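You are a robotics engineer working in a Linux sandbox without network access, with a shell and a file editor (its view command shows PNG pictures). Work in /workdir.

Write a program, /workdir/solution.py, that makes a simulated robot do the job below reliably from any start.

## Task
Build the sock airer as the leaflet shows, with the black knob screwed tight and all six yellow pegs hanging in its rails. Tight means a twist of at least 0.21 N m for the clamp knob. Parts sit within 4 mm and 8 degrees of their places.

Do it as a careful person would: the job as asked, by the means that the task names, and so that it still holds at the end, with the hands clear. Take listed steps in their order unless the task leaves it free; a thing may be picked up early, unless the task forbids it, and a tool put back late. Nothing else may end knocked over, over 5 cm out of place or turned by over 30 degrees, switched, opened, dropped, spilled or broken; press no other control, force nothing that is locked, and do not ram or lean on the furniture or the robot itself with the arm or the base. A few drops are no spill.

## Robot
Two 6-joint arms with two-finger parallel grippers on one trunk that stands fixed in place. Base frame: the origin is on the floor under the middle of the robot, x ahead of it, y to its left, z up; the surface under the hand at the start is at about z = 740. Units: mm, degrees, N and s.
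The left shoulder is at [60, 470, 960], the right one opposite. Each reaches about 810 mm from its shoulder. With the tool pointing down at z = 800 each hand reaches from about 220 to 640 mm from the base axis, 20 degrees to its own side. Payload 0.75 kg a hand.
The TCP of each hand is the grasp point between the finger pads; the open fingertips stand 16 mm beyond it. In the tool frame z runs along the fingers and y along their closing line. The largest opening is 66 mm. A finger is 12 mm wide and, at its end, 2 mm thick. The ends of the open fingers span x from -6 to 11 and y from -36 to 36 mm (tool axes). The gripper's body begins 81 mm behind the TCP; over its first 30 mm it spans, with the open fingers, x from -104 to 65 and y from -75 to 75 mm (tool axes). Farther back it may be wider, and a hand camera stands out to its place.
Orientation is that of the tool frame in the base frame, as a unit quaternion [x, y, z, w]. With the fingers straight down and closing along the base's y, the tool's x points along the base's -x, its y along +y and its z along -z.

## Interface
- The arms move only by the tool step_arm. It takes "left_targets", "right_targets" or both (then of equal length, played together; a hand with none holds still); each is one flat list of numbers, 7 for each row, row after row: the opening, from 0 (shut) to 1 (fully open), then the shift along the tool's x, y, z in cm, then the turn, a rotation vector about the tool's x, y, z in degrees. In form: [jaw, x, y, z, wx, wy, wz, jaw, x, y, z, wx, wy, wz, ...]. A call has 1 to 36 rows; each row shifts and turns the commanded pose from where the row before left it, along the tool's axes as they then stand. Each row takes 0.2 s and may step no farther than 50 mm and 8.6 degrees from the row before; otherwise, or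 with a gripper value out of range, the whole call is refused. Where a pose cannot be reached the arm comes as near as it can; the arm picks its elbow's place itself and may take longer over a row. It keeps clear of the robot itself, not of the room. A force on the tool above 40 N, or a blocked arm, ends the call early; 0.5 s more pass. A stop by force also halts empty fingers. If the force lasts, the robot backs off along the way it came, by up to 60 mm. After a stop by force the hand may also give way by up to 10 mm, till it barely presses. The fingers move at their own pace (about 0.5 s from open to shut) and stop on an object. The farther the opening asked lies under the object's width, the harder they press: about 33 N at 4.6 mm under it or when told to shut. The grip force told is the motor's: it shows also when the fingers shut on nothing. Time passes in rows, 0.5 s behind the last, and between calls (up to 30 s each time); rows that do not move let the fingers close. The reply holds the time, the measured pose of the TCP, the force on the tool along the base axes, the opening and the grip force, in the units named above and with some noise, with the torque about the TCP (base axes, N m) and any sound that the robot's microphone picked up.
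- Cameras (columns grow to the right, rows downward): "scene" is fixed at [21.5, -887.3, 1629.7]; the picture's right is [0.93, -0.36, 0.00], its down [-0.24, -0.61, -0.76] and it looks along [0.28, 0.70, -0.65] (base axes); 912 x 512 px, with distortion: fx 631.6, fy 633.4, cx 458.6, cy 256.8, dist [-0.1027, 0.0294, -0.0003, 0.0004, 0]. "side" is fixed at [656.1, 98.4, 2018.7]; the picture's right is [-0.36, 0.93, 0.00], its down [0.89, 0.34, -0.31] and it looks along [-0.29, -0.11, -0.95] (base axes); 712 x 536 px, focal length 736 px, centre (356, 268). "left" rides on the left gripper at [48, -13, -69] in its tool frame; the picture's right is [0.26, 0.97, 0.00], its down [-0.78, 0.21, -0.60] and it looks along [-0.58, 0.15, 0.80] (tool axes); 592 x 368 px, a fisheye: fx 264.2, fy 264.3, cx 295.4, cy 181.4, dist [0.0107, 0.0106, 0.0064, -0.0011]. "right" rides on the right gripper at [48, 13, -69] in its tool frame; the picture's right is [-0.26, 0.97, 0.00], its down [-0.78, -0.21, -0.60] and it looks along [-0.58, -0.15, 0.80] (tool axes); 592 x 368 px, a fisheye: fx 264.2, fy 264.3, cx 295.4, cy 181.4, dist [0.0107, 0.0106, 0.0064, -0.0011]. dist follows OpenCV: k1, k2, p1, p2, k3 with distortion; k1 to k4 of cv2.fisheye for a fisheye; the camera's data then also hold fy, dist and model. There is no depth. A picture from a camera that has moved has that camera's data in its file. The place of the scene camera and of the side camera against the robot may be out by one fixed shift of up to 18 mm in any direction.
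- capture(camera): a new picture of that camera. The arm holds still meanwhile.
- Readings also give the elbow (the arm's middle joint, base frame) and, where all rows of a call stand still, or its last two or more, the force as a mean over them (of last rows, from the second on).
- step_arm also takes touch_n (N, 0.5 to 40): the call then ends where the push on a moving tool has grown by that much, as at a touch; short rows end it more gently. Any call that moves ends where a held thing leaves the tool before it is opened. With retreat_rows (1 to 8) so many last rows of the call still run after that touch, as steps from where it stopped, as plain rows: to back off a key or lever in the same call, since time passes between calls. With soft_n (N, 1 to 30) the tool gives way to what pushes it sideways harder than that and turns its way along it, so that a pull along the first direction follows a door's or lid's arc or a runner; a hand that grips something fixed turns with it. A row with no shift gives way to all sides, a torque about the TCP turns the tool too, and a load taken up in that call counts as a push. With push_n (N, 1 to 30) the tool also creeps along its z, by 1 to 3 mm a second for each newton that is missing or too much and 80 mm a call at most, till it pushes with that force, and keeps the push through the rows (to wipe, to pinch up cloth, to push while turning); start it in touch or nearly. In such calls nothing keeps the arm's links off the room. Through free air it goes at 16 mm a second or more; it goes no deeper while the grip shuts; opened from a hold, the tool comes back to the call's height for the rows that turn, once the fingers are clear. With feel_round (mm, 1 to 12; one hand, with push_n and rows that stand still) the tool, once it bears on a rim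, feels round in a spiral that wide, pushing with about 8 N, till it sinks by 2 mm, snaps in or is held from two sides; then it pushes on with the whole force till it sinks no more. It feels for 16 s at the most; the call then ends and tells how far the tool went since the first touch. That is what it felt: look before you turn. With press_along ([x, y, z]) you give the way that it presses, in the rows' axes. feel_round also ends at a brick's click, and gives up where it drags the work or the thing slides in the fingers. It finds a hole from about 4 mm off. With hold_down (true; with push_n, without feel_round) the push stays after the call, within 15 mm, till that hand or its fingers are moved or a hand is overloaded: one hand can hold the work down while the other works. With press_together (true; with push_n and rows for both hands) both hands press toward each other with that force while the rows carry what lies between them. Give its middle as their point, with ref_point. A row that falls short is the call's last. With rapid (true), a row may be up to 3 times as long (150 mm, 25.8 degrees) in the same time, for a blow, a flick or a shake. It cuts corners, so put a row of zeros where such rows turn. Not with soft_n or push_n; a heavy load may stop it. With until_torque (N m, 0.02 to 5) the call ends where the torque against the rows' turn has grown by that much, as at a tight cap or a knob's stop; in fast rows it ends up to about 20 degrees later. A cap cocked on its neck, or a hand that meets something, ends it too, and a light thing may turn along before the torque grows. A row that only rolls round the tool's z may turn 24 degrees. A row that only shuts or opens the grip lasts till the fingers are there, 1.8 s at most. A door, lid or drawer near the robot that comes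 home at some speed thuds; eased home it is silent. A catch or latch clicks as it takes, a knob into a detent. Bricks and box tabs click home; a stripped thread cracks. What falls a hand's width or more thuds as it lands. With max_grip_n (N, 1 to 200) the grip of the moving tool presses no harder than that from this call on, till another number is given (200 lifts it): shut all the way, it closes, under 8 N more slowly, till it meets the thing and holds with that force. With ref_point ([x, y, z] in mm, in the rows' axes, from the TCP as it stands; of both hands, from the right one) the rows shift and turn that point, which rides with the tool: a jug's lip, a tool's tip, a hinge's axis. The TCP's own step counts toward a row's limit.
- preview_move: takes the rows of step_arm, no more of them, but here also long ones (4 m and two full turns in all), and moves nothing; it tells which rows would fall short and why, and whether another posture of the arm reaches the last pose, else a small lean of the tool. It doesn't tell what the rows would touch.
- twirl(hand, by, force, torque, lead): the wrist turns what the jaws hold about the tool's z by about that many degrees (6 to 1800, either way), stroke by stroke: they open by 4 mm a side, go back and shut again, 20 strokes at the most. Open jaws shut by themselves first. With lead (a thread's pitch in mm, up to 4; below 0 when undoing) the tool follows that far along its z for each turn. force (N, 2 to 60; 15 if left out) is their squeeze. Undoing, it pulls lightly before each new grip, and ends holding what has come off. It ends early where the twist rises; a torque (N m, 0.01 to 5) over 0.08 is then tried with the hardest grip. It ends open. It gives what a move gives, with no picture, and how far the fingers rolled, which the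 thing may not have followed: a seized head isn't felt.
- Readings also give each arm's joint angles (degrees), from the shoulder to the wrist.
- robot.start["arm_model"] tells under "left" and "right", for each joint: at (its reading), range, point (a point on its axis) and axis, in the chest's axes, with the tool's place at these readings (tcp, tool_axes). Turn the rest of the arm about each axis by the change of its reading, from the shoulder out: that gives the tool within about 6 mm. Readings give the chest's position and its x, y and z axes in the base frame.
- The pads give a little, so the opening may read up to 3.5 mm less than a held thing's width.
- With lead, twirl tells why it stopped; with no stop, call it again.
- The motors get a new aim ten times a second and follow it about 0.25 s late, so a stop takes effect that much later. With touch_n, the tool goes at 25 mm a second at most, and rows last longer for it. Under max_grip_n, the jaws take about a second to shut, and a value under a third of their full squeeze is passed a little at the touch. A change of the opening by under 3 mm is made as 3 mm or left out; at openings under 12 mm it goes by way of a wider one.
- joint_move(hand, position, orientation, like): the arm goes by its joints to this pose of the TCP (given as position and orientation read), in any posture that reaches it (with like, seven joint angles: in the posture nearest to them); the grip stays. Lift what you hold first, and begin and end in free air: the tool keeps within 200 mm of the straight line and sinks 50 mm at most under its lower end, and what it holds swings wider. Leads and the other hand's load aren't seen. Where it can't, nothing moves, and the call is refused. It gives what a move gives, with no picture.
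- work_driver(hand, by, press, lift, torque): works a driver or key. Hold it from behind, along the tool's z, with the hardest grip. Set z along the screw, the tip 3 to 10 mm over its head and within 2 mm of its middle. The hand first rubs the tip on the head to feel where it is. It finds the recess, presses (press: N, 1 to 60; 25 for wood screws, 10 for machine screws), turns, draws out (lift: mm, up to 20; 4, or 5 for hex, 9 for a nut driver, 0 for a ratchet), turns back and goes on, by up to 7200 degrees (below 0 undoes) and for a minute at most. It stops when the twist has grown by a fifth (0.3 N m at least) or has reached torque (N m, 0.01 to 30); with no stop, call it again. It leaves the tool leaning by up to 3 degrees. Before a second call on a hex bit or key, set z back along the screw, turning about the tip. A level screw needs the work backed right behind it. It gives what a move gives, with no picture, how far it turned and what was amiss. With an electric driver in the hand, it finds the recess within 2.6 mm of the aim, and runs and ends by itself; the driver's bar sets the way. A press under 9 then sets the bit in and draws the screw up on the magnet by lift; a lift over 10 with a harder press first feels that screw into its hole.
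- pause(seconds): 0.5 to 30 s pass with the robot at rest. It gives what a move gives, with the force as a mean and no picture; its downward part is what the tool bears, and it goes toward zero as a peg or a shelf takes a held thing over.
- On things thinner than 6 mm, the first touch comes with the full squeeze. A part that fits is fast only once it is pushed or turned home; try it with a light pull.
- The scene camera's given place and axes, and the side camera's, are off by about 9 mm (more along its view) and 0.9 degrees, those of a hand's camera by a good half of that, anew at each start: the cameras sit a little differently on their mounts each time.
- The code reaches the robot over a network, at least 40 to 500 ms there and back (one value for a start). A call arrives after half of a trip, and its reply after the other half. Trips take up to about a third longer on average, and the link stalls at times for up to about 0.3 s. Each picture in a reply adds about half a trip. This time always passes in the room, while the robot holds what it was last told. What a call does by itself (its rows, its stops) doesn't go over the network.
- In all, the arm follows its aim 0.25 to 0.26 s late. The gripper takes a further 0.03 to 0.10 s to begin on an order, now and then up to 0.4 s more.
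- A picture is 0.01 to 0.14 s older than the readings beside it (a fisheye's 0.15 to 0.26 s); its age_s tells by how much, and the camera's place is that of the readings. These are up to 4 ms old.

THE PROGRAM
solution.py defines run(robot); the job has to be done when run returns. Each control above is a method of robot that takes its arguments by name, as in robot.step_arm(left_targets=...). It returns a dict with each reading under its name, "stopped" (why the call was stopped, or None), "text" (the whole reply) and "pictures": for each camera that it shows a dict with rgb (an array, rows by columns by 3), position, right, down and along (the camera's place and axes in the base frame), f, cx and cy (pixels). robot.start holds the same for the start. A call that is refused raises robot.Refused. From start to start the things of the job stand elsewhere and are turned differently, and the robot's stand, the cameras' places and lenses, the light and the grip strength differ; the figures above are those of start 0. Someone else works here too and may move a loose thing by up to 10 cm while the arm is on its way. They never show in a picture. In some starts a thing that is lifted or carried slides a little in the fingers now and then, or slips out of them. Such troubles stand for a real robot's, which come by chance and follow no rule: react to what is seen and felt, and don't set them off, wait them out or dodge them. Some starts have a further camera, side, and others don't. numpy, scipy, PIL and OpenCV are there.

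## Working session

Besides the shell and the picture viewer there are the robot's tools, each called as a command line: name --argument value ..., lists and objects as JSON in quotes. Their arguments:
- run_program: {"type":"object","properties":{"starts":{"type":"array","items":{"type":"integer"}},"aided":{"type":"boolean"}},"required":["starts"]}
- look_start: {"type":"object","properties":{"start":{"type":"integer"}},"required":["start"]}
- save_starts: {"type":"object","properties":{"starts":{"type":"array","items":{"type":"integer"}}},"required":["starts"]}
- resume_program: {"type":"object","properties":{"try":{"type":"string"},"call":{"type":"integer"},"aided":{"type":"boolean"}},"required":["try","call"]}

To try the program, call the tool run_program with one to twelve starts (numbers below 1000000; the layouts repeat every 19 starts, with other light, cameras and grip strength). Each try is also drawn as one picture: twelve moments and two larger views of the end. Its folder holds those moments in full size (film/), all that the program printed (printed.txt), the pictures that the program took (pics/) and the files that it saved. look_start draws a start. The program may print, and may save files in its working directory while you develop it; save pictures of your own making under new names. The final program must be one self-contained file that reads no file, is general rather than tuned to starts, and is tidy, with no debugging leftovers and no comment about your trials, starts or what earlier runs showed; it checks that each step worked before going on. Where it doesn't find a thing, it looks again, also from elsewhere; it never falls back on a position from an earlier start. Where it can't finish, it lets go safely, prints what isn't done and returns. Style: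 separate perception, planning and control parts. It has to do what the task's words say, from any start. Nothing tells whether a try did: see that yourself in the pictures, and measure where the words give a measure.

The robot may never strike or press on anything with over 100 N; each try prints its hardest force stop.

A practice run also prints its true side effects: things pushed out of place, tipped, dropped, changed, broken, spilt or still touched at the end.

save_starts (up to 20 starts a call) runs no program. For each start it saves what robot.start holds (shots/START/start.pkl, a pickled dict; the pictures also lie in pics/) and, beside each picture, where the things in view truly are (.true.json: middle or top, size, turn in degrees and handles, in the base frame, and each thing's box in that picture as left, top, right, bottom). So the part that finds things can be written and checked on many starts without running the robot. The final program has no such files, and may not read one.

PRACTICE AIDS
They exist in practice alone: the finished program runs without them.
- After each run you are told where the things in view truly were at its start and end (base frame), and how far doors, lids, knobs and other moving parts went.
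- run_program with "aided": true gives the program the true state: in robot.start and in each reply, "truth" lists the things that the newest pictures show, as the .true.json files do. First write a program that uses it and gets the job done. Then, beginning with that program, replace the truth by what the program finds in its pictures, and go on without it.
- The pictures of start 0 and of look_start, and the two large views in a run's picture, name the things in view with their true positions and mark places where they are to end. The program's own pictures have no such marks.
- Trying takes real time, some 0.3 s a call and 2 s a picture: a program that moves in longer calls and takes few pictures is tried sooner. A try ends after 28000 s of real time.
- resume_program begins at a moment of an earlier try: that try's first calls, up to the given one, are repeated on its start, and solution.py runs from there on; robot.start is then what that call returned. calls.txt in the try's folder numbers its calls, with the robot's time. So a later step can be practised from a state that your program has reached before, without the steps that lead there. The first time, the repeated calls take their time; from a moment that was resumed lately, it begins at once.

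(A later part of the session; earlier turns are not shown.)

View /workdir/view/side_6.png

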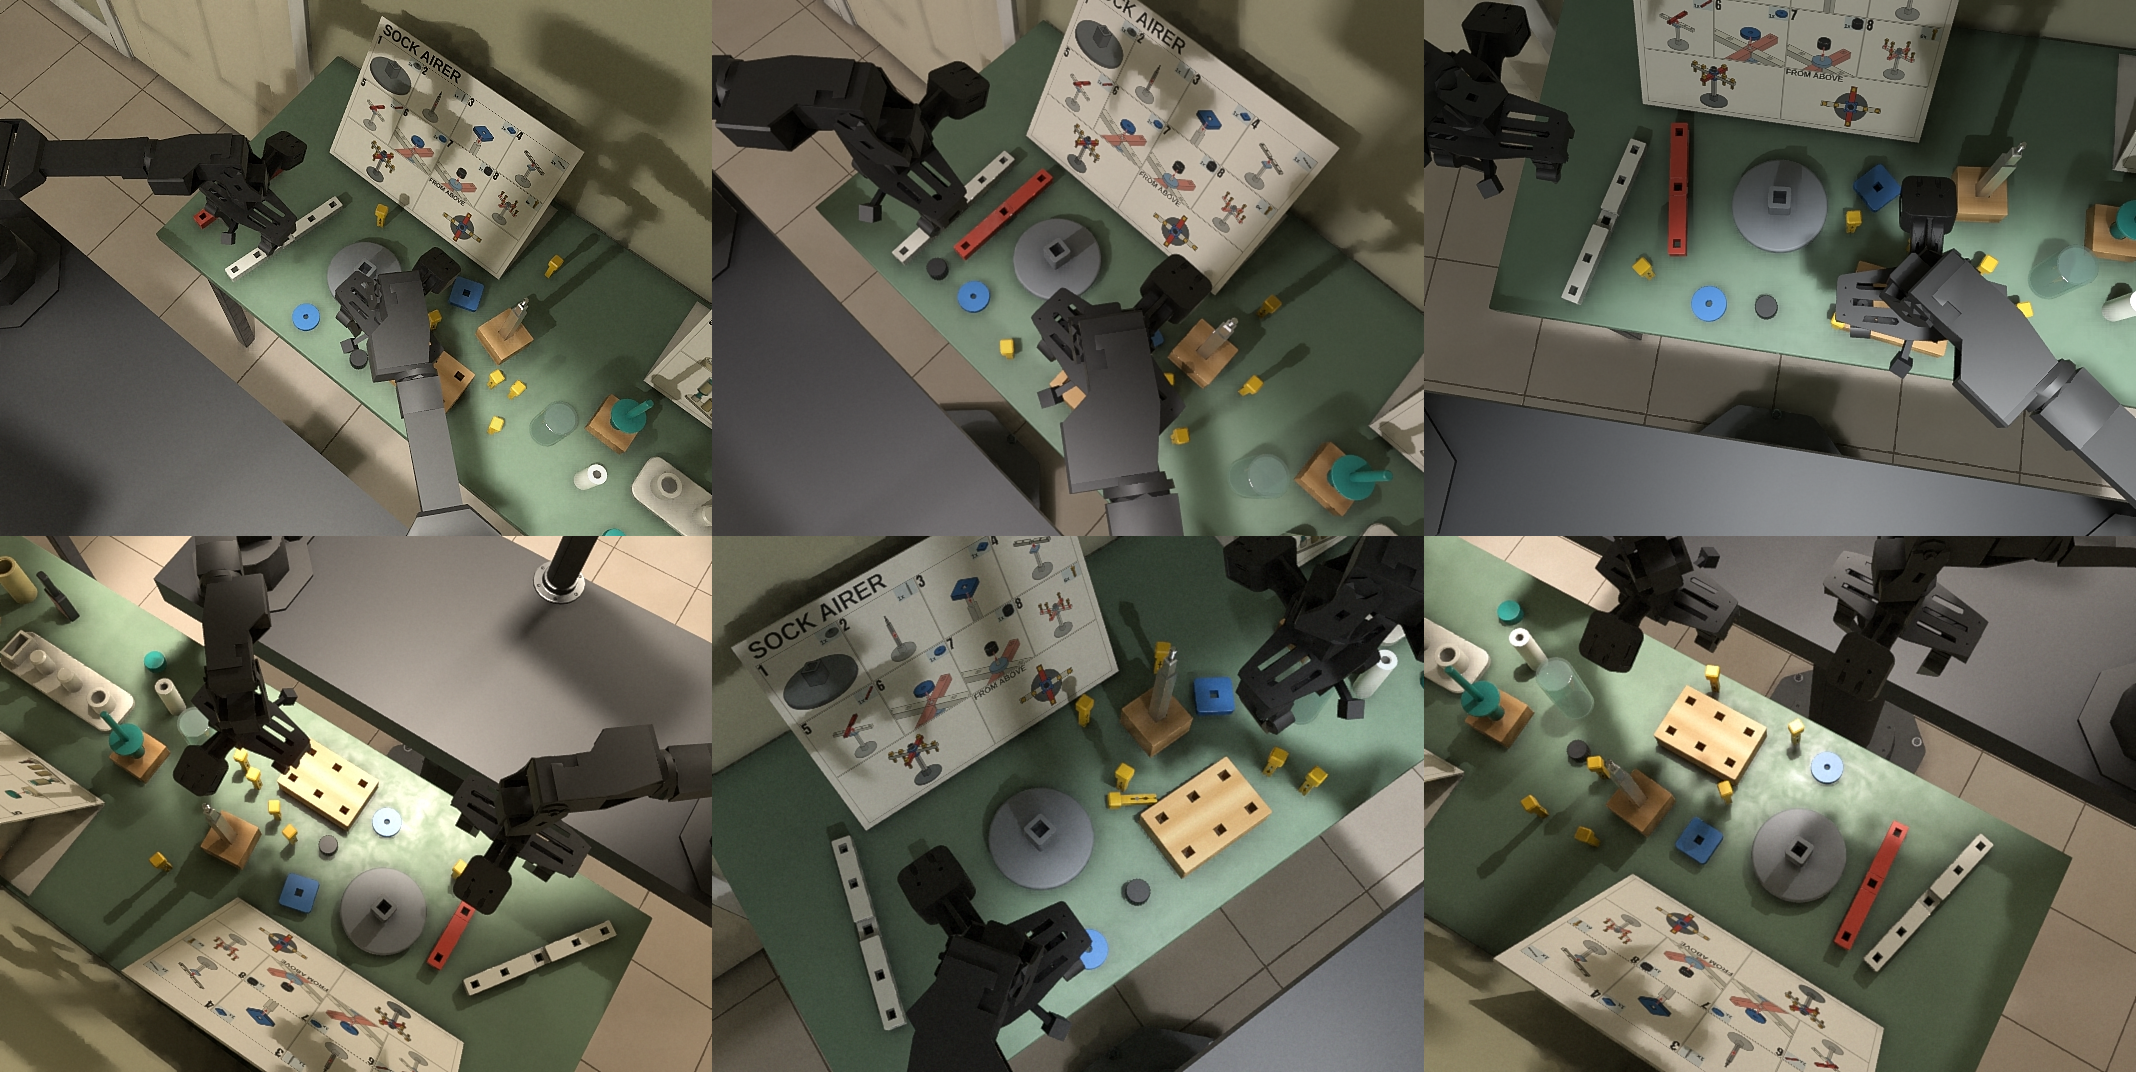

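```bash
cd /workdir; cat > solution.py <<'EOF'
import numpy as np, pickle
from scipy.spatial.transform import Rotation as Rot
DOWN=np.array([[-1.,0,0],[0,1,0],[0,0,-1]])
def Rz(a): return Rot.from_euler('z',a,degrees=True).as_matrix()
def Ry(a): return Rot.from_euler('y',a,degrees=True).as_matrix()
def Rx(a): return Rot.from_euler('x',a,degrees=True).as_matrix()
class Arm:
    def __init__(s,robot,h):
        s.r=robot;s.h=h;s.last=robot.start
        s.p,s.R=s.meas(); s.jaw=1.
    def meas(s):
        return np.array(s.last[s.h+'_position'],float),Rot.from_quat(s.last[s.h+'_orientation']).as_matrix()
    def go(s,p,R,step=30,**kw):
        p=np.array(p,float)
        rv=Rot.from_matrix(s.R.T@R).as_rotvec(degrees=True)
        n=int(max(1,np.ceil(np.linalg.norm(p-s.p)/step),np.ceil(np.linalg.norm(rv)/8)))
        rows=[];Rc=s.R.copy();d=(p-s.p)/n
        for i in range(n):
            rows+= [s.jaw,*(Rc.T@d/10),*(rv/n)]
            Rc=Rc@Rot.from_rotvec(rv/n,degrees=True).as_matrix()
        s.last=s.r.step_arm(**{s.h+'_targets':[float(x) for x in rows]},**kw)
        s.p,s.R=p,R
        mp,mR=s.meas()
        print(s.h,'cmd',p.round(1),'err',(mp-p).round(1),Rot.from_matrix(mR@R.T).as_rotvec(degrees=True).round(1),'F',s.last[s.h+'_ft_force'],'t',s.last['time'],s.last['stopped'],list(s.last['pictures']))
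def run(robot):
    L=Arm(robot,'left');Rr=Arm(robot,'right')
    Rr.go([330,-300,1030],DOWN)
    print(Rr.last['text'])
    Rr.go([330,-300,1030],DOWN)
    Rr.go([330,-300,1030],DOWN)
    L.go([520,30,1000],Ry(-25)@DOWN)
    c=robot.capture(camera='left'); print(c['text'])
    L.go([600,100,1000],Ry(-25)@DOWN)
    robot.capture(camera='left')
    L.go([600,-30,1000],Ry(-25)@DOWN)
    robot.capture(camera='left')
    L.go([560,-30,920],Ry(-25)@DOWN)
    robot.capture(camera='left')
    L.go([560,100,920],Ry(-25)@DOWN)
    robot.capture(camera='left')
    L.go([440,10,850],DOWN)
    robot.capture(camera='left')
    L.go([420,264,820],DOWN)
    robot.capture(camera='left')
    L.go([420,134,820],DOWN)
    robot.capture(camera='left')
    L.go([330,200,1000],DOWN)
    Rr.go([490,-289,1000],DOWN)
    robot.capture(camera='right')
    Rr.go([450,-289,950],DOWN)
    robot.capture(camera='right')
    Rr.go([340,-64,950],DOWN)
    Rr.go([340,-64,830],DOWN)
    robot.capture(camera='right')
EOF
```

```text
(no output)
```

run_program --starts '[0]' --aided true

```text
start 0: the program ran to its end; ended at 29 s after 27 calls; force stops 0; side effects: none; picture: runs/002_start0/film.png
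truly, at the start (base frame, mm): airer base middle [483.0, -6.0, 765.0], turned -94.0 degrees; airer post middle [531.0, -289.0, 847.0], turned -109.0 degrees; square hub middle [476.0, -168.0, 746.0], turned -4.0 degrees; white rail middle [432.0, 264.0, 749.0], turned 161.0 degrees; red rail middle [457.0, 134.0, 749.0], turned 12.0 degrees; sock peg middle [541.0, -114.0, 773.0], turned -82.0 degrees; sock peg middle [288.0, -167.0, 773.0], turned -146.0 degrees; sock peg middle [299.0, -294.0, 773.0], turned -83.0 degrees; sock peg middle [364.0, -334.0, 773.0], turned 34.0 degrees; sock peg middle [382.0, -64.0, 773.0], turned -85.0 degrees; sock peg middle [437.0, -349.0, 773.0], turned 142.0 degrees; round clamp disc middle [351.0, 58.0, 745.0], turned 87.0 degrees; clamp knob middle [311.0, -52.0, 751.0], turned -94.0 degrees; peg block middle [355.0, -195.0, 758.0], turned -90.0 degrees; roller cover middle [410.0, -415.0, 793.0], turned 90.0 degrees; post block middle [531.0, -289.0, 760.0], turned -109.0 degrees
truly, at the end (base frame, mm): airer base middle [483.0, -6.0, 765.0], turned -94.0 degrees; airer post middle [531.0, -289.0, 847.0], turned -109.0 degrees; square hub middle [476.0, -168.0, 746.0], turned -4.0 degrees; white rail middle [432.0, 264.0, 749.0], turned 161.0 degrees; red rail middle [457.0, 134.0, 749.0], turned 12.0 degrees; sock peg middle [541.0, -114.0, 773.0], turned -82.0 degrees; sock peg middle [288.0, -167.0, 773.0], turned -146.0 degrees; sock peg middle [299.0, -294.0, 773.0], turned -83.0 degrees; sock peg middle [364.0, -334.0, 773.0], turned 34.0 degrees; sock peg middle [382.0, -64.0, 773.0], turned -85.0 degrees; sock peg middle [437.0, -349.0, 773.0], turned 142.0 degrees; round clamp disc middle [351.0, 58.0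, 745.0], turned 87.0 degrees; clamp knob middle [311.0, -52.0, 751.0], turned -94.0 degrees; peg block middle [355.0, -195.0, 758.0], turned -90.0 degrees; post block middle [531.0, -289.0, 760.0], turned -109.0 degrees; leaflet middle [687.0, 0.0, 873.0], turned -90.0 degrees
right cmd [ 330. -300. 1030.] err [ 0.7  1.4 -3.7] [-0.5  1.   0. ] F [8.2, 5.7, 2.1] t 1.8 None []
time: 1.8
left_position: [325.7, 139.4, 990.0]
left_orientation: [0.001, 1.0, 0.004, -0.004]
left_ft_force: [-1.9, 1.6, -1.6]
left_torque: [-0.11, -0.04, 0.01]
left_width: 66.1
left_grip_force: 0.0
left_joint angles: [51.2, 14.0, 0.0, 85.0, 0.1, 81.7, 51.0]
left_elbow: [142.0, 368.1, 1236.9]
right_position: [330.7, -298.6, 1026.3]
right_orientation: [0.0, 1.0, -0.004, -0.009]
right_ft_force: [8.2, 5.7, 2.1]
right_torque: [-0.17, 0.17, -0.01]
right_width: 66.1
right_grip_force: 0.0
right_joint angles: [32.2, -6.2, 0.0, 103.6, 0.2, 83.7, 32.2]
right_elbow: [83.0, -456.1, 1265.0]
right joints allow a turn about the tool's z of: [140.0, -200.0]
chest position: [-0.1, -0.0, 960.0]
chest axes: [[1.0, 0.0, 0.0], [0.0, 1.0, 0.0], [0.0, 0.0, 1.0]]
right cmd [ 330. -300. 1030.] err [ 0.4  1.1 -3.5] [-0.2  0.9  0. ] F [6.7, 5.0, 2.9] t 2.7 None []
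right cmd [ 330. -300. 1030.] err [ 0.3  1.  -3.6] [-0.2  0.9  0. ] F [6.9, 5.2, 2.3] t 3.6 None []
left cmd [ 520.   30. 1000.] err [-23.8   9.2  -2.7] [-0.   3.2  0.1] F [1.9, -3.0, 2.0] t 5.9 None []
taken
left cmd [ 600.  100. 1000.] err [-43.4  -5.6 -11.2] [0.2 3.4 0. ] F [-4.2, 3.7, -1.6] t 7.6 None []
left cmd [ 600.  -30. 1000.] err [-43.4 124.4 -10.9] [0.1 3.4 0. ] F [-4.7, 3.4, -1.6] t 8.7 None []
left cmd [560. -30. 920.] err [-49.9 128.  -23.4] [1.5 5.  0.2] F [11.5, -11.0, -0.1] t 10.4 None []
left cmd [560. 100. 920.] err [-48.3 123.2 -16.2] [0.6 4.4 0.1] F [9.1, -7.4, -0.8] t 12.3 None []
left cmd [440.  10. 850.] err [-50.  127.3   6.9] [-0.1  2.6  0.1] F [-6.4, 7.8, 0.0] t 14.4 None []
left cmd [420. 264. 820.] err [-54.1 120.7   0.6] [-0.3  4.1  0.2] F [7.4, -1.8, -2.5] t 17.1 None []
left cmd [420. 134. 820.] err [-55.  126.8   6.3] [-0.3  2.6  0.1] F [-6.8, 4.5, 0.3] t 19.0 None []
left cmd [ 330.  200. 1000.] err [-45.3 125.    2.9] [0.1 3.8 0.2] F [-0.7, -0.8, -5.7] t 21.5 None []
right cmd [ 490. -289. 1000.] err [-2.6  0.2  3.5] [ 0.5 -0.1  0. ] F [-9.7, -3.6, -3.5] t 23.3 None []
right cmd [ 450. -289.  950.] err [ 1.3 -0.9 -9.3] [-0.3  1.7  0. ] F [10.4, 5.0, -0.4] t 24.9 None []
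right cmd [340. -64. 950.] err [ 0.8 -3.   2.4] [ 0.5 -0.2  0. ] F [-6.7, -10.4, -3.1] t 27.6 None []
right cmd [340. -64. 830.] err [2.7 1.4 6.8] [ 0.7 -0.3  0. ] F [1.3, 1.6, 2.4] t 29.0 None []
```

```bash
cd /workdir; ls runs/002_start0 runs/002_start0/pics runs/002_start0/film; cat runs/002_start0/calls.txt | head -12 | cut -c1-200; cat > mont.py <<'EOF'
import sys,cv2,numpy as np
def mont(files,out,cols=3,scale=1.0,rot=False):
    ims=[]
    for f in files:
        im=cv2.imread(f) if isinstance(f,str) else f
        if rot: im=im[::-1,::-1].copy()
        im=cv2.resize(im,None,fx=scale,fy=scale,interpolation=cv2.INTER_CUBIC if scale>1 else cv2.INTER_AREA)
        if isinstance(f,str): cv2.putText(im,f.split('/')[-1][:-4],(3,14),0,0.5,(0,255,255),1)
        ims.append(im)
    h=max(i.shape[0] for i in ims);w=max(i.shape[1] for i in ims)
    ims=[cv2.copyMakeBorder(i,0,h-i.shape[0],0,w-i.shape[1],0) for i in ims]
    cols=min(cols,len(ims))
    while len(ims)%cols: ims.append(np.zeros_like(ims[0]))
    cv2.imwrite(out,np.vstack([np.hstack(ims[i:i+cols]) for i in range(0,len(ims),cols)]))
if __name__=='__main__':
    mont(sys.argv[4:],sys.argv[1],int(sys.argv[2]),abs(float(sys.argv[3])),float(sys.argv[3])<0)
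EOF
python3 mont.py view/a.png 3 -1 runs/002_start0/pics/*.png
```

```text
runs/002_start0:
calls.txt
film
film.png
pics
printed.txt
solution.py

runs/002_start0/film:
00_0s.png
01_0s.png
02_6s.png
03_6s.png
04_12s.png
05_12s.png
06_19s.png
07_19s.png
08_25s.png
09_25s.png
10_29s.png
11_29s.png

runs/002_start0/pics:
000_left.json
000_left.png
000_right.json
000_right.png
000_scene.json
000_scene.png
000_side.json
000_side.png
006_left.json
006_left.png
008_left.json
008_left.png
010_left.json
010_left.png
012_left.json
012_left.png
015_left.json
015_left.png
017_left.json
017_left.png
019_left.json
019_left.png
022_left.json
022_left.png
025_right.json
025_right.png
028_right.json
028_right.png
031_right.json
031_right.png
1 1.8 s step_arm
2 2.7 s step_arm
3 3.6 s step_arm
4 5.9 s step_arm
5 6.0 s capture
6 7.6 s step_arm
7 7.7 s capture
8 8.7 s step_arm
9 8.8 s capture
10 10.4 s step_arm
11 10.6 s capture
12 12.3 s step_arm
```

View /workdir/view/a.png

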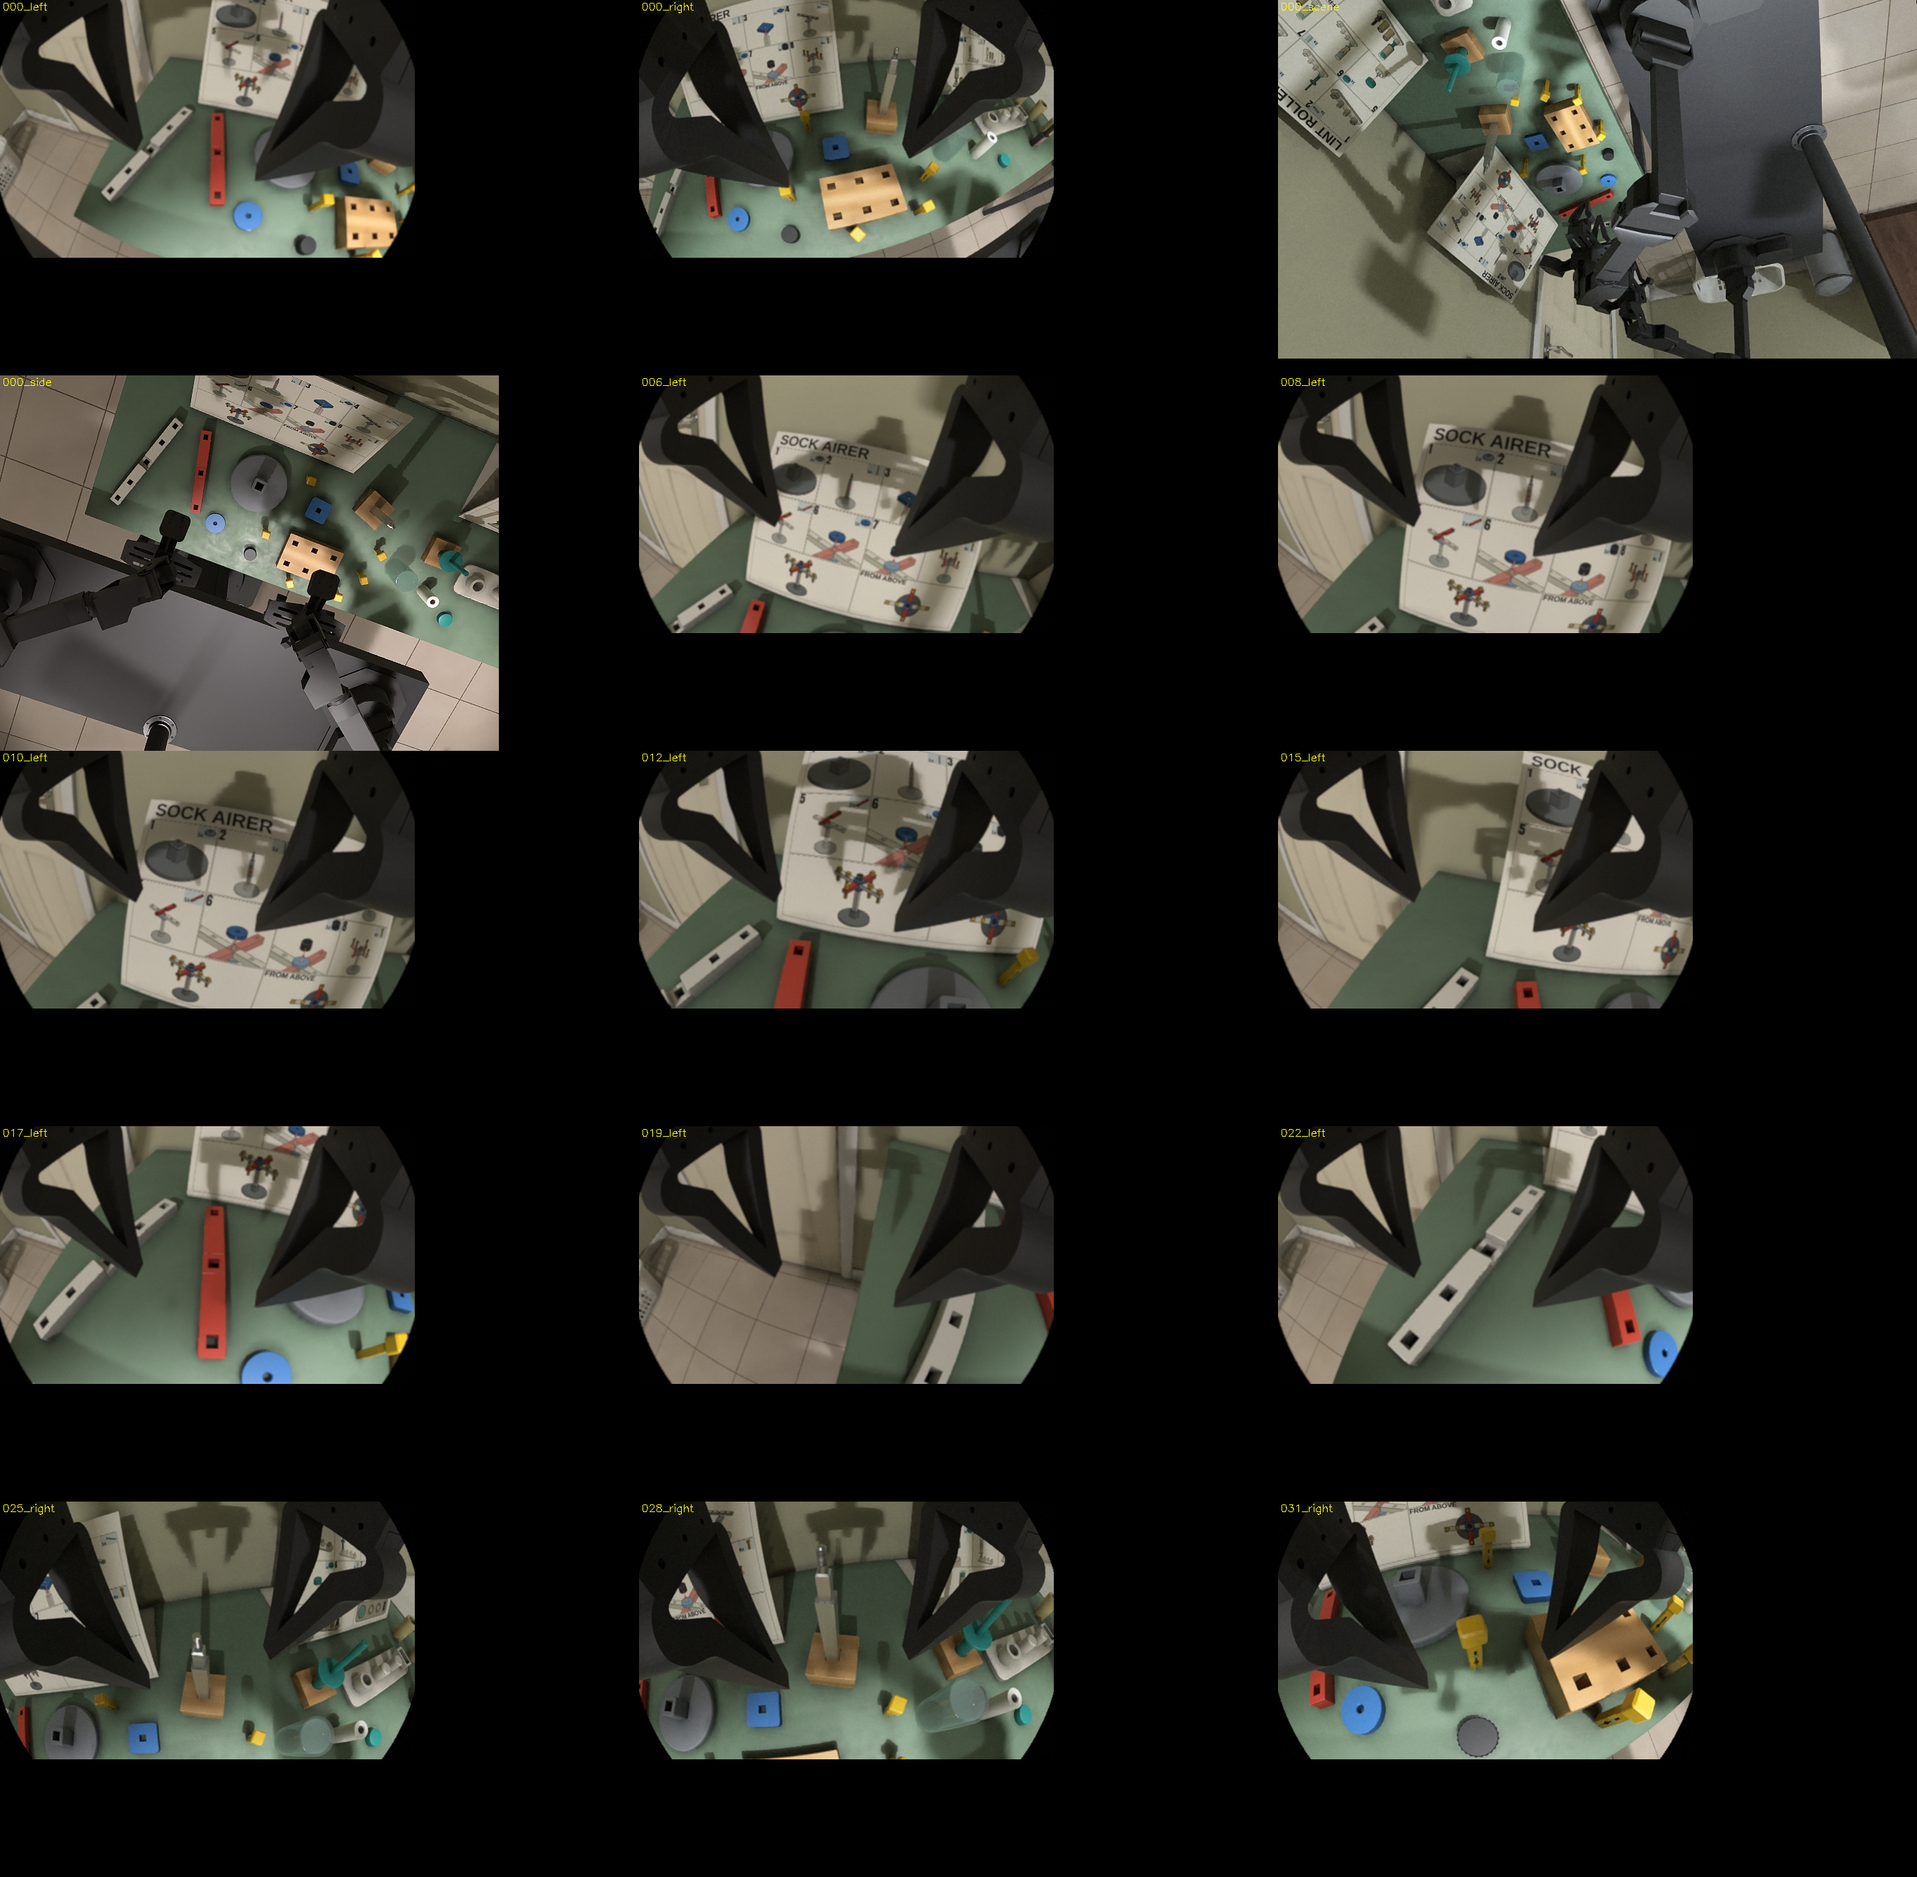

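```bash
cd /workdir; cat > /tmp/l.py <<'EOF'
import cv2,numpy as np
im=cv2.imread('shots/10/pics/000_side.png')
src=np.float32([[18,115],[330,-80],[406,133],[152,291]])
im2=cv2.imread('shots/7/pics/000_side.png')
src2=np.float32([[372,-12],[626,147],[509,289],[314,136]])
dst=np.float32([[0,0],[1000,0],[1000,800],[0,800]])
a=cv2.warpPerspective(im,cv2.getPerspectiveTransform(src,dst),(1000,800),flags=cv2.INTER_CUBIC)
b=cv2.warpPerspective(im2,cv2.getPerspectiveTransform(src2,dst),(1000,800),flags=cv2.INTER_CUBIC)
cv2.imwrite('view/a.png',np.hstack([a,b]))
EOF
python3 /tmp/l.py
```

```text
(no output)
```

View /workdir/view/a.png

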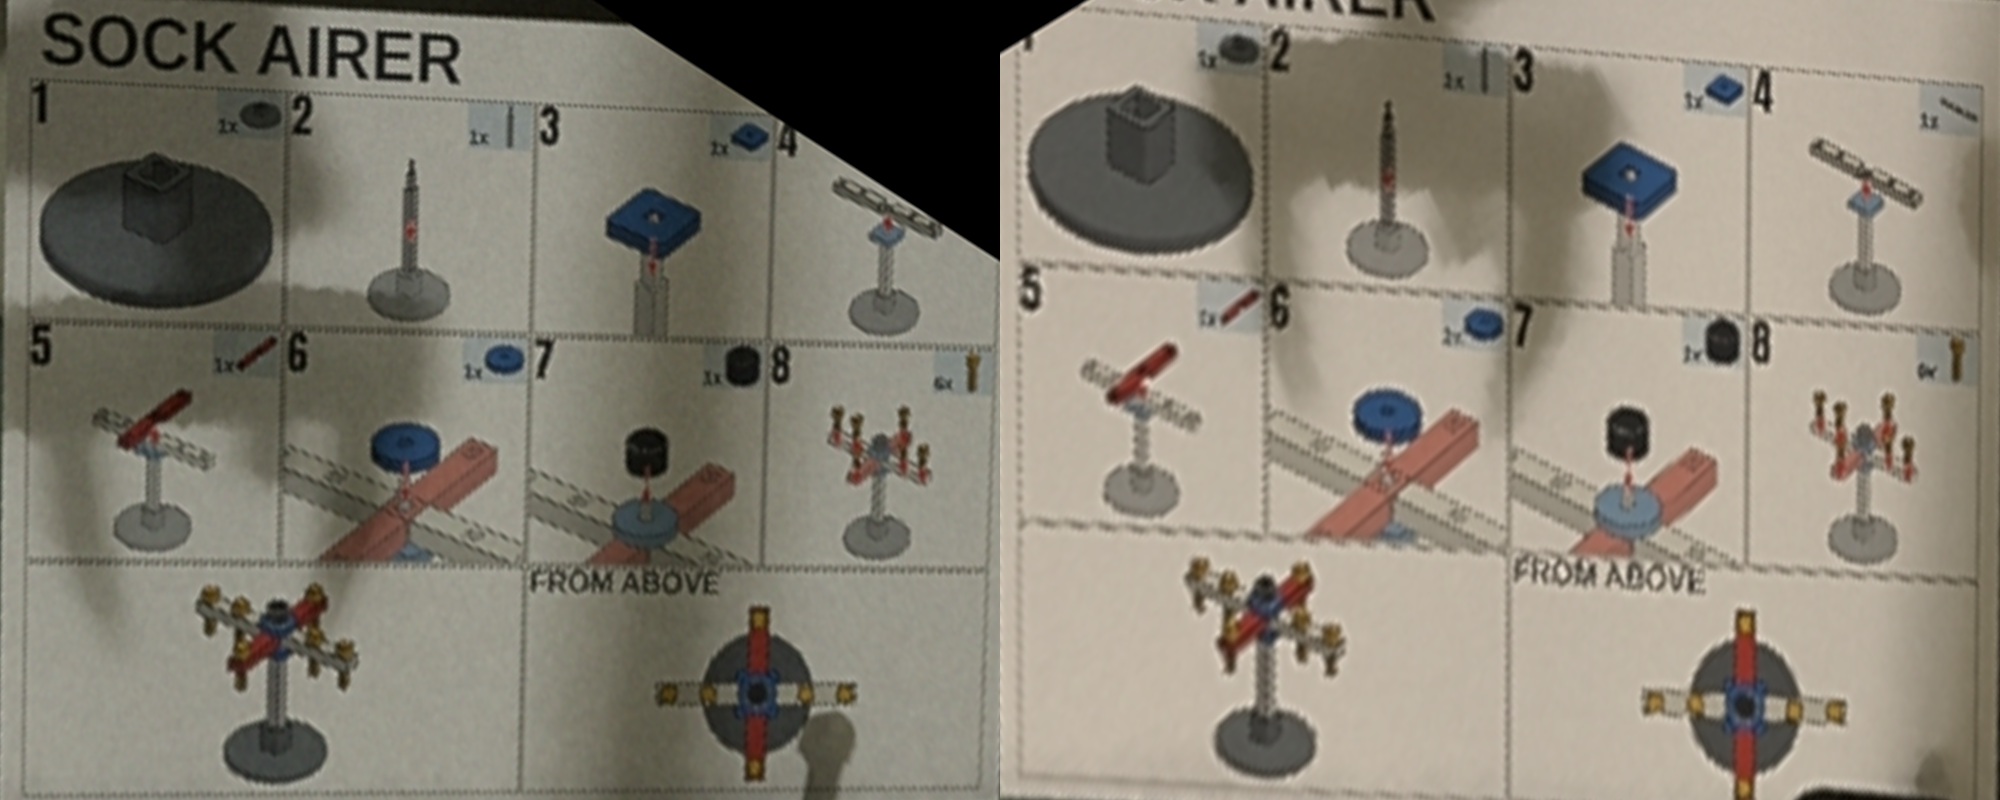

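View /workdir/runs/002_start0/film.png

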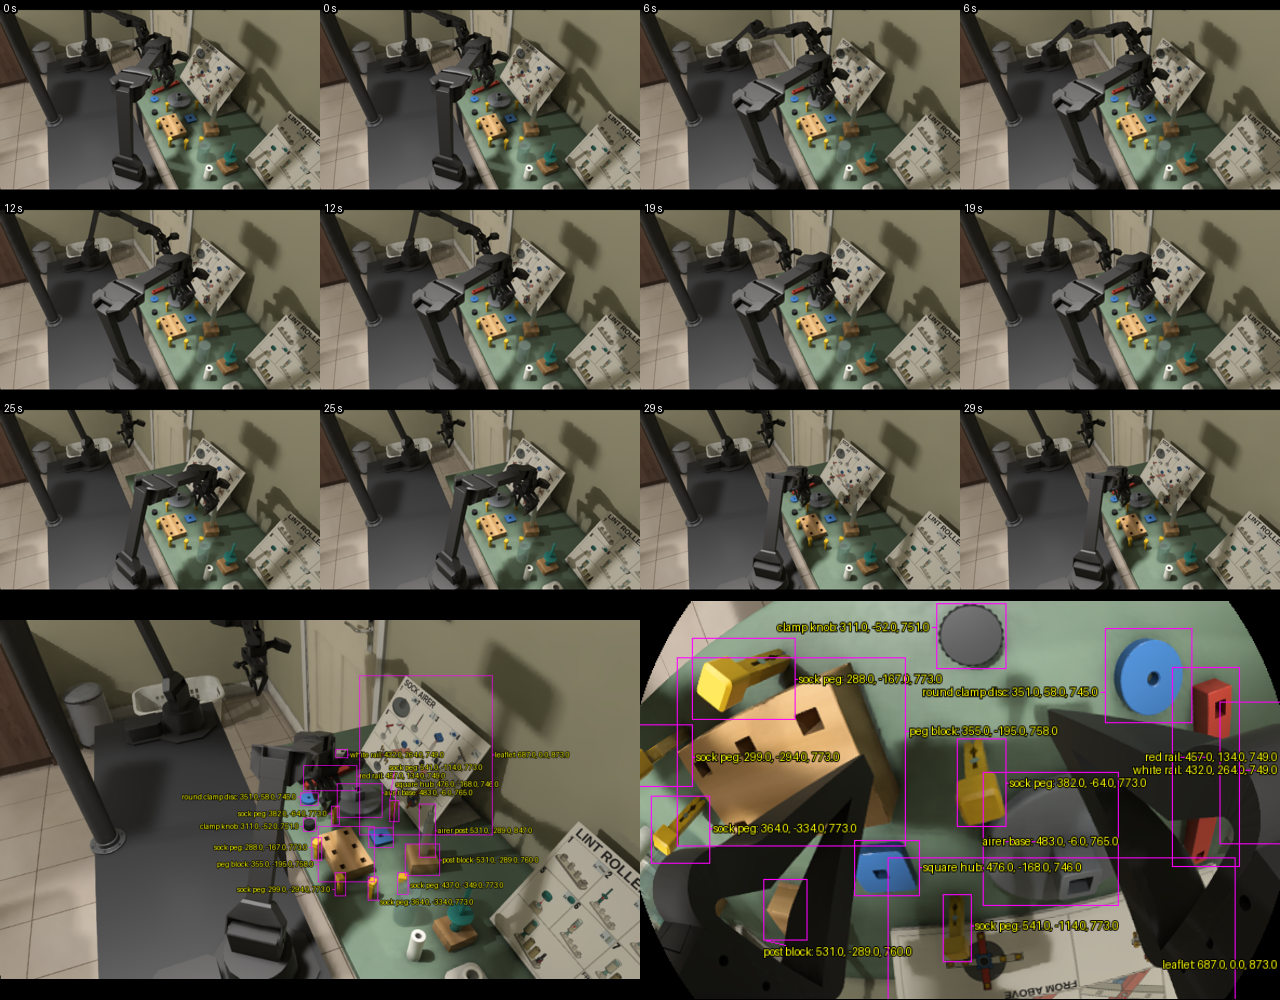

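```bash
cd /workdir; python3 -c "
import cv2,numpy as np,pickle
for s in range(19):
    d=pickle.load(open(f'shots/{s}/start.pkl','rb'))
    o=[]
    for c in ['left','right']:
        p=d['pictures'][c];g=cv2.cvtColor(p['rgb'],cv2.COLOR_RGB2GRAY).astype(np.float32)
        a=np.abs(cv2.Laplacian(cv2.GaussianBlur(g,(0,0),0.7),cv2.CV_32F));b=np.abs(cv2.Laplacian(cv2.GaussianBlur(g,(0,0),2),cv2.CV_32F))
        o.append((c,p['rgb'].shape[:2],p['f'],p['cx'],p['cy'],round(float(np.percentile(a,99)/np.percentile(b,99)),2),int(g.mean())))
    print(s,o, d['pictures']['scene']['position'])
"
```

```text
0 [('left', (368, 592), 264.2, 295.4, 181.4, 2.69, 91), ('right', (368, 592), 264.2, 295.4, 181.4, 3.83, 85)] [  21.5 -887.3 1629.7]
1 [('left', (368, 592), 264.2, 295.4, 181.4, 2.99, 121), ('right', (368, 592), 264.2, 295.4, 181.4, 3.68, 111)] [  52.5 -690.5 1330. ]
2 [('left', (368, 592), 264.2, 295.4, 181.4, 4.96, 85), ('right', (368, 592), 264.2, 295.4, 181.4, 4.26, 88)] [ 169.   638.6 1491.4]
3 [('left', (368, 592), 264.2, 295.4, 181.4, 4.05, 70), ('right', (368, 592), 264.2, 295.4, 181.4, 3.71, 85)] [ 573.2  962.3 1640.2]
4 [('left', (368, 592), 264.2, 295.4, 181.4, 4.04, 90), ('right', (368, 592), 264.2, 295.4, 181.4, 4.47, 94)] [ 573.3 -744.  1450.6]
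5 [('left', (368, 592), 264.2, 295.4, 181.4, 3.92, 81), ('right', (368, 592), 264.2, 295.4, 181.4, 3.39, 90)] [ 146.3 -638.7 1375.1]
6 [('left', (368, 592), 264.2, 295.4, 181.4, 3.39, 98), ('right', (368, 592), 264.2, 295.4, 181.4, 4.76, 108)] [ 525.9 -537.3 1598.4]
7 [('left', (368, 592), 264.2, 295.4, 181.4, 4.13, 91), ('right', (368, 592), 264.2, 295.4, 181.4, 4.25, 98)] [ 546.3  503.4 1482.7]
8 [('left', (368, 592), 264.2, 295.4, 181.4, 4.28, 66), ('right', (368, 592), 264.2, 295.4, 181.4, 2.94, 102)] [ 182.6 -632.7 1353.2]
9 [('left', (368, 592), 264.2, 295.4, 181.4, 4.97, 92), ('right', (368, 592), 264.2, 295.4, 181.4, 3.54, 88)] [ 118.8  736.9 1348.6]
10 [('left', (368, 592), 264.2, 295.4, 181.4, 5.04, 87), ('right', (368, 592), 264.2, 295.4, 181.4, 4.67, 98)] [ 385.8  584.9 1384.8]
11 [('left', (368, 592), 264.2, 295.4, 181.4, 4.6, 84), ('right', (368, 592), 264.2, 295.4, 181.4, 2.72, 108)] [  99.1  663.1 1347. ]
12 [('left', (368, 592), 264.2, 295.4, 181.4, 3.67, 91), ('right', (368, 592), 264.2, 295.4, 181.4, 3.12, 105)] [ 197.9  682.3 1349.6]
13 [('left', (368, 592), 264.2, 295.4, 181.4, 4.73, 88), ('right', (368, 592), 264.2, 295.4, 181.4, 3.92, 88)] [ 239.7  670.  1407.5]
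14 [('left', (368, 592), 264.2, 295.4, 181.4, 3.31, 91), ('right', (368, 592), 264.2, 295.4, 181.4, 3.58, 109)] [-153.3 -405.  1315. ]
15 [('left', (368, 592), 264.2, 295.4, 181.4, 3.4, 86), ('right', (368, 592), 264.2, 295.4, 181.4, 4.28, 99)] [ 638.3  787.2 1711. ]
16 [('left', (368, 592), 264.2, 295.4, 181.4, 2.99, 119), ('right', (368, 592), 264.2, 295.4, 181.4, 3.33, 103)] [ 492.5 -579.9 1505.8]
17 [('left', (368, 592), 264.2, 295.4, 181.4, 3.82, 80), ('right', (368, 592), 264.2, 295.4, 181.4, 3.76, 77)] [ 627.9 -511.  1508.4]
18 [('left', (368, 592), 264.2, 295.4, 181.4, 4.0, 102), ('right', (368, 592), 264.2, 295.4, 181.4, 3.79, 92)] [ 668.1 -457.9 1576.1]
```

```bash
cd /workdir; mkdir -p dev; cat > dev/exlib.py <<'EOF'
import numpy as np, pickle, time
from scipy.spatial.transform import Rotation as Rot
DOWN=np.array([[-1.,0,0],[0,1,0],[0,0,-1]])
def Rz(a): return Rot.from_euler('z',a,degrees=True).as_matrix()
def Ry(a): return Rot.from_euler('y',a,degrees=True).as_matrix()
def Rx(a): return Rot.from_euler('x',a,degrees=True).as_matrix()
def tool(yaw,tilt): return Rz(yaw)@Ry(-tilt)@DOWN
UP=np.hypot(300,60); A0=np.degrees(np.arctan2(60,300)); FORE=300.; HAND=199.7
def fk(h,q):
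    s=1 if h=='right' else -1
    R=Rz(s*q[0]); p=np.array([60,-470.*s,960])
    R=R@Ry(q[1]); p=p+R@[60,0,300]
    R=R@Ry(q[2]-90); p=p+R@[FORE,0,0]
    R=R@Rx(s*q[3])@Ry(q[4])@Rx(s*q[5]); p=p+R@[HAND,0,0]
    return p,R@Ry(-90)@DOWN
def ik(h,p,R):
    s=1 if h=='right' else -1
    w=np.array(p)-R[:,2]*HAND-[60,-470.*s,960]
    az=np.degrees(np.arctan2(w[1],w[0])); r=np.hypot(w[0],w[1]); d=np.linalg.norm(w)
    if d>UP+FORE-2: return None
    a=np.degrees(np.arccos((UP**2+d*d-FORE**2)/(2*UP*d))); b=np.degrees(np.arccos((UP**2+FORE**2-d*d)/(2*UP*FORE)))
    q2=np.degrees(np.arctan2(r,w[2]))-a-A0; q3=180-b+A0
    M=(Rz(az)@Ry(q2+q3-90)).T@R@DOWN.T@Ry(90)
    e=Rot.from_matrix(M).as_euler('XYX',degrees=True)
    return np.array([s*az,q2,q3,s*e[0],e[1],s*e[2]])
LOG=[]
class Arm:
    def __init__(s,robot,h):
        s.r=robot;s.h=h;s.last=robot.start
        s.p,s.R=s.meas(); s.jaw=1.
    def meas(s):
        return np.array(s.last[s.h+'_position'],float),Rot.from_quat(s.last[s.h+'_orientation']).as_matrix()
    def go(s,p,R,step=30,quiet=False,hold=0,**kw):
        p=np.array(p,float)
        q=ik(s.h,p,R)
        if q is None: print('unreachable',p); return False
        rv=Rot.from_matrix(s.R.T@R).as_rotvec(degrees=True)
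        n=int(max(1,np.ceil(np.linalg.norm(p-s.p)/step),np.ceil(np.linalg.norm(rv)/8)))
        rows=[];Rc=s.R.copy();d=(p-s.p)/n
        for i in range(n):
            rows+= [s.jaw,*(Rc.T@d/10),*(rv/n)]
            Rc=Rc@Rot.from_rotvec(rv/n,degrees=True).as_matrix()
        rows+=[s.jaw,0,0,0,0,0,0]*hold
        s.last=s.r.step_arm(**{s.h+'_targets':[float(x) for x in rows]},**kw)
        s.p,s.R=p,R
        mp,mR=s.meas()
        LOG.append(dict(h=s.h,p=p,R=R,rep={k:v for k,v in s.last.items() if k!='pictures'}))
        extra=[l for l in s.last['text'].split('\n') if not l.startswith(('time','left','right','chest'))]
        if not quiet or s.last['stopped'] or extra: print(s.h,'cmd',p.round(1),'err',(mp-p).round(1),Rot.from_matrix(mR@R.T).as_rotvec(degrees=True).round(1),'F',s.last[s.h+'_ft_force'],'t',s.last['time'],s.last['stopped'],extra)
        return True
    def snap(s,tag=''):
        c=s.r.capture(camera=s.h)
        LOG.append(dict(h=s.h,tag=tag,pic=c['pictures'][s.h],truth=c.get('truth'),rep={k:v for k,v in s.last.items() if k!='pictures'}))
        return c
    def look(s,target,dist,yaw,tilt,tag='',via=None):
        R=tool(yaw,tilt); sg=1 if s.h=='right' else -1
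        u=np.array([-48,-13*sg,69.]);u/=np.linalg.norm(u)
        p=np.array(target)-R@u*(dist-85)
        if s.go(p,R,quiet=True,hold=1): s.snap(tag)
def save(): pickle.dump(LOG,open('log.pkl','wb'))
EOF
cat > dev/ex2.py <<'EOF'
def run(robot):
    t0=time.time()
    L=Arm(robot,'left');Rr=Arm(robot,'right')
    for a in (L,Rr):
        q=np.array(a.last[a.h+'_joint angles'])[[0,1,3,4,5,6]]
        print(q,ik(a.h,a.p,a.R),fk(a.h,q)[0],a.p)
    Rr.go([250,-400,1050],DOWN)
    # leaflet of start 9: middle about (637,50,873)
    L.go([450,100,1000],tool(0,25))
    for tg in ([575,130,790],[575,-30,790],[630,-80,865],[630,5,865],[630,95,865],[630,180,865]):
        L.look(tg,135 ,-10,25,'leaflet')
    L.go([450,100,1000],tool(0,25))
    # base
    for yaw,tilt,d in ((-60,0,150),(-10,15,140),(-100,20,130),(-60,-20,150)):
        L.look([433,49,790],d,yaw,tilt,'base')
    L.go([380,150,920],DOWN)
    for tg,yaw,tilt,d in (([363,159,758],0,-20,200),([363,159,758],-90,-20,200),([363,159,758],-90,20,160),([359,294,758],-125,-25,200),([359,294,758],-125,0,130),([359,294,758],-35,0,130)):
        L.look(tg,d,yaw,tilt,'rail')
    L.go([320,200,920],tool(-90,0))
    for yaw,tilt,d in ((-97,30,125),(-50,30,125),(-7,30,125),(-7,-25,140)):
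        L.look([317,116,785],d,yaw,tilt,'peg')
    L.go([320,100,920],tool(-60,0))
    L.look([304,-26,750],130,-70,0,'disc')
    L.look([393,-85,762],150,-65,30,'knob')
    L.go([350,100,1000],tool(-60,20))
    L.look([475,-222,925],135,-65,45,'post')
    L.go([350,100,1000],tool(-60,20))
    L.go([300,300,1000],tool(-60,0))
    Rr.go([380,-300,1030],DOWN)
    for z,yaw,tilt,d in ((925,7,45,125),(925,50,45,125),(925,97,45,125),(940,97,0,125),(940,50,-20,125)):
        Rr.look([475,-222,z],d,yaw,tilt,'post')
    Rr.go([380,-200,1030],tool(50,0))
    Rr.go([400,-100,930],tool(50,0))
    Rr.look([484,-81,752],160,60,0,'hub')
    Rr.look([393,-85,762],150,60,0,'knob')
    Rr.go([330,-200,950],tool(50,0))
    print('real',time.time()-t0)
    save()
EOF
cat dev/exlib.py dev/ex2.py > solution.py
```

```text
(no output)
```

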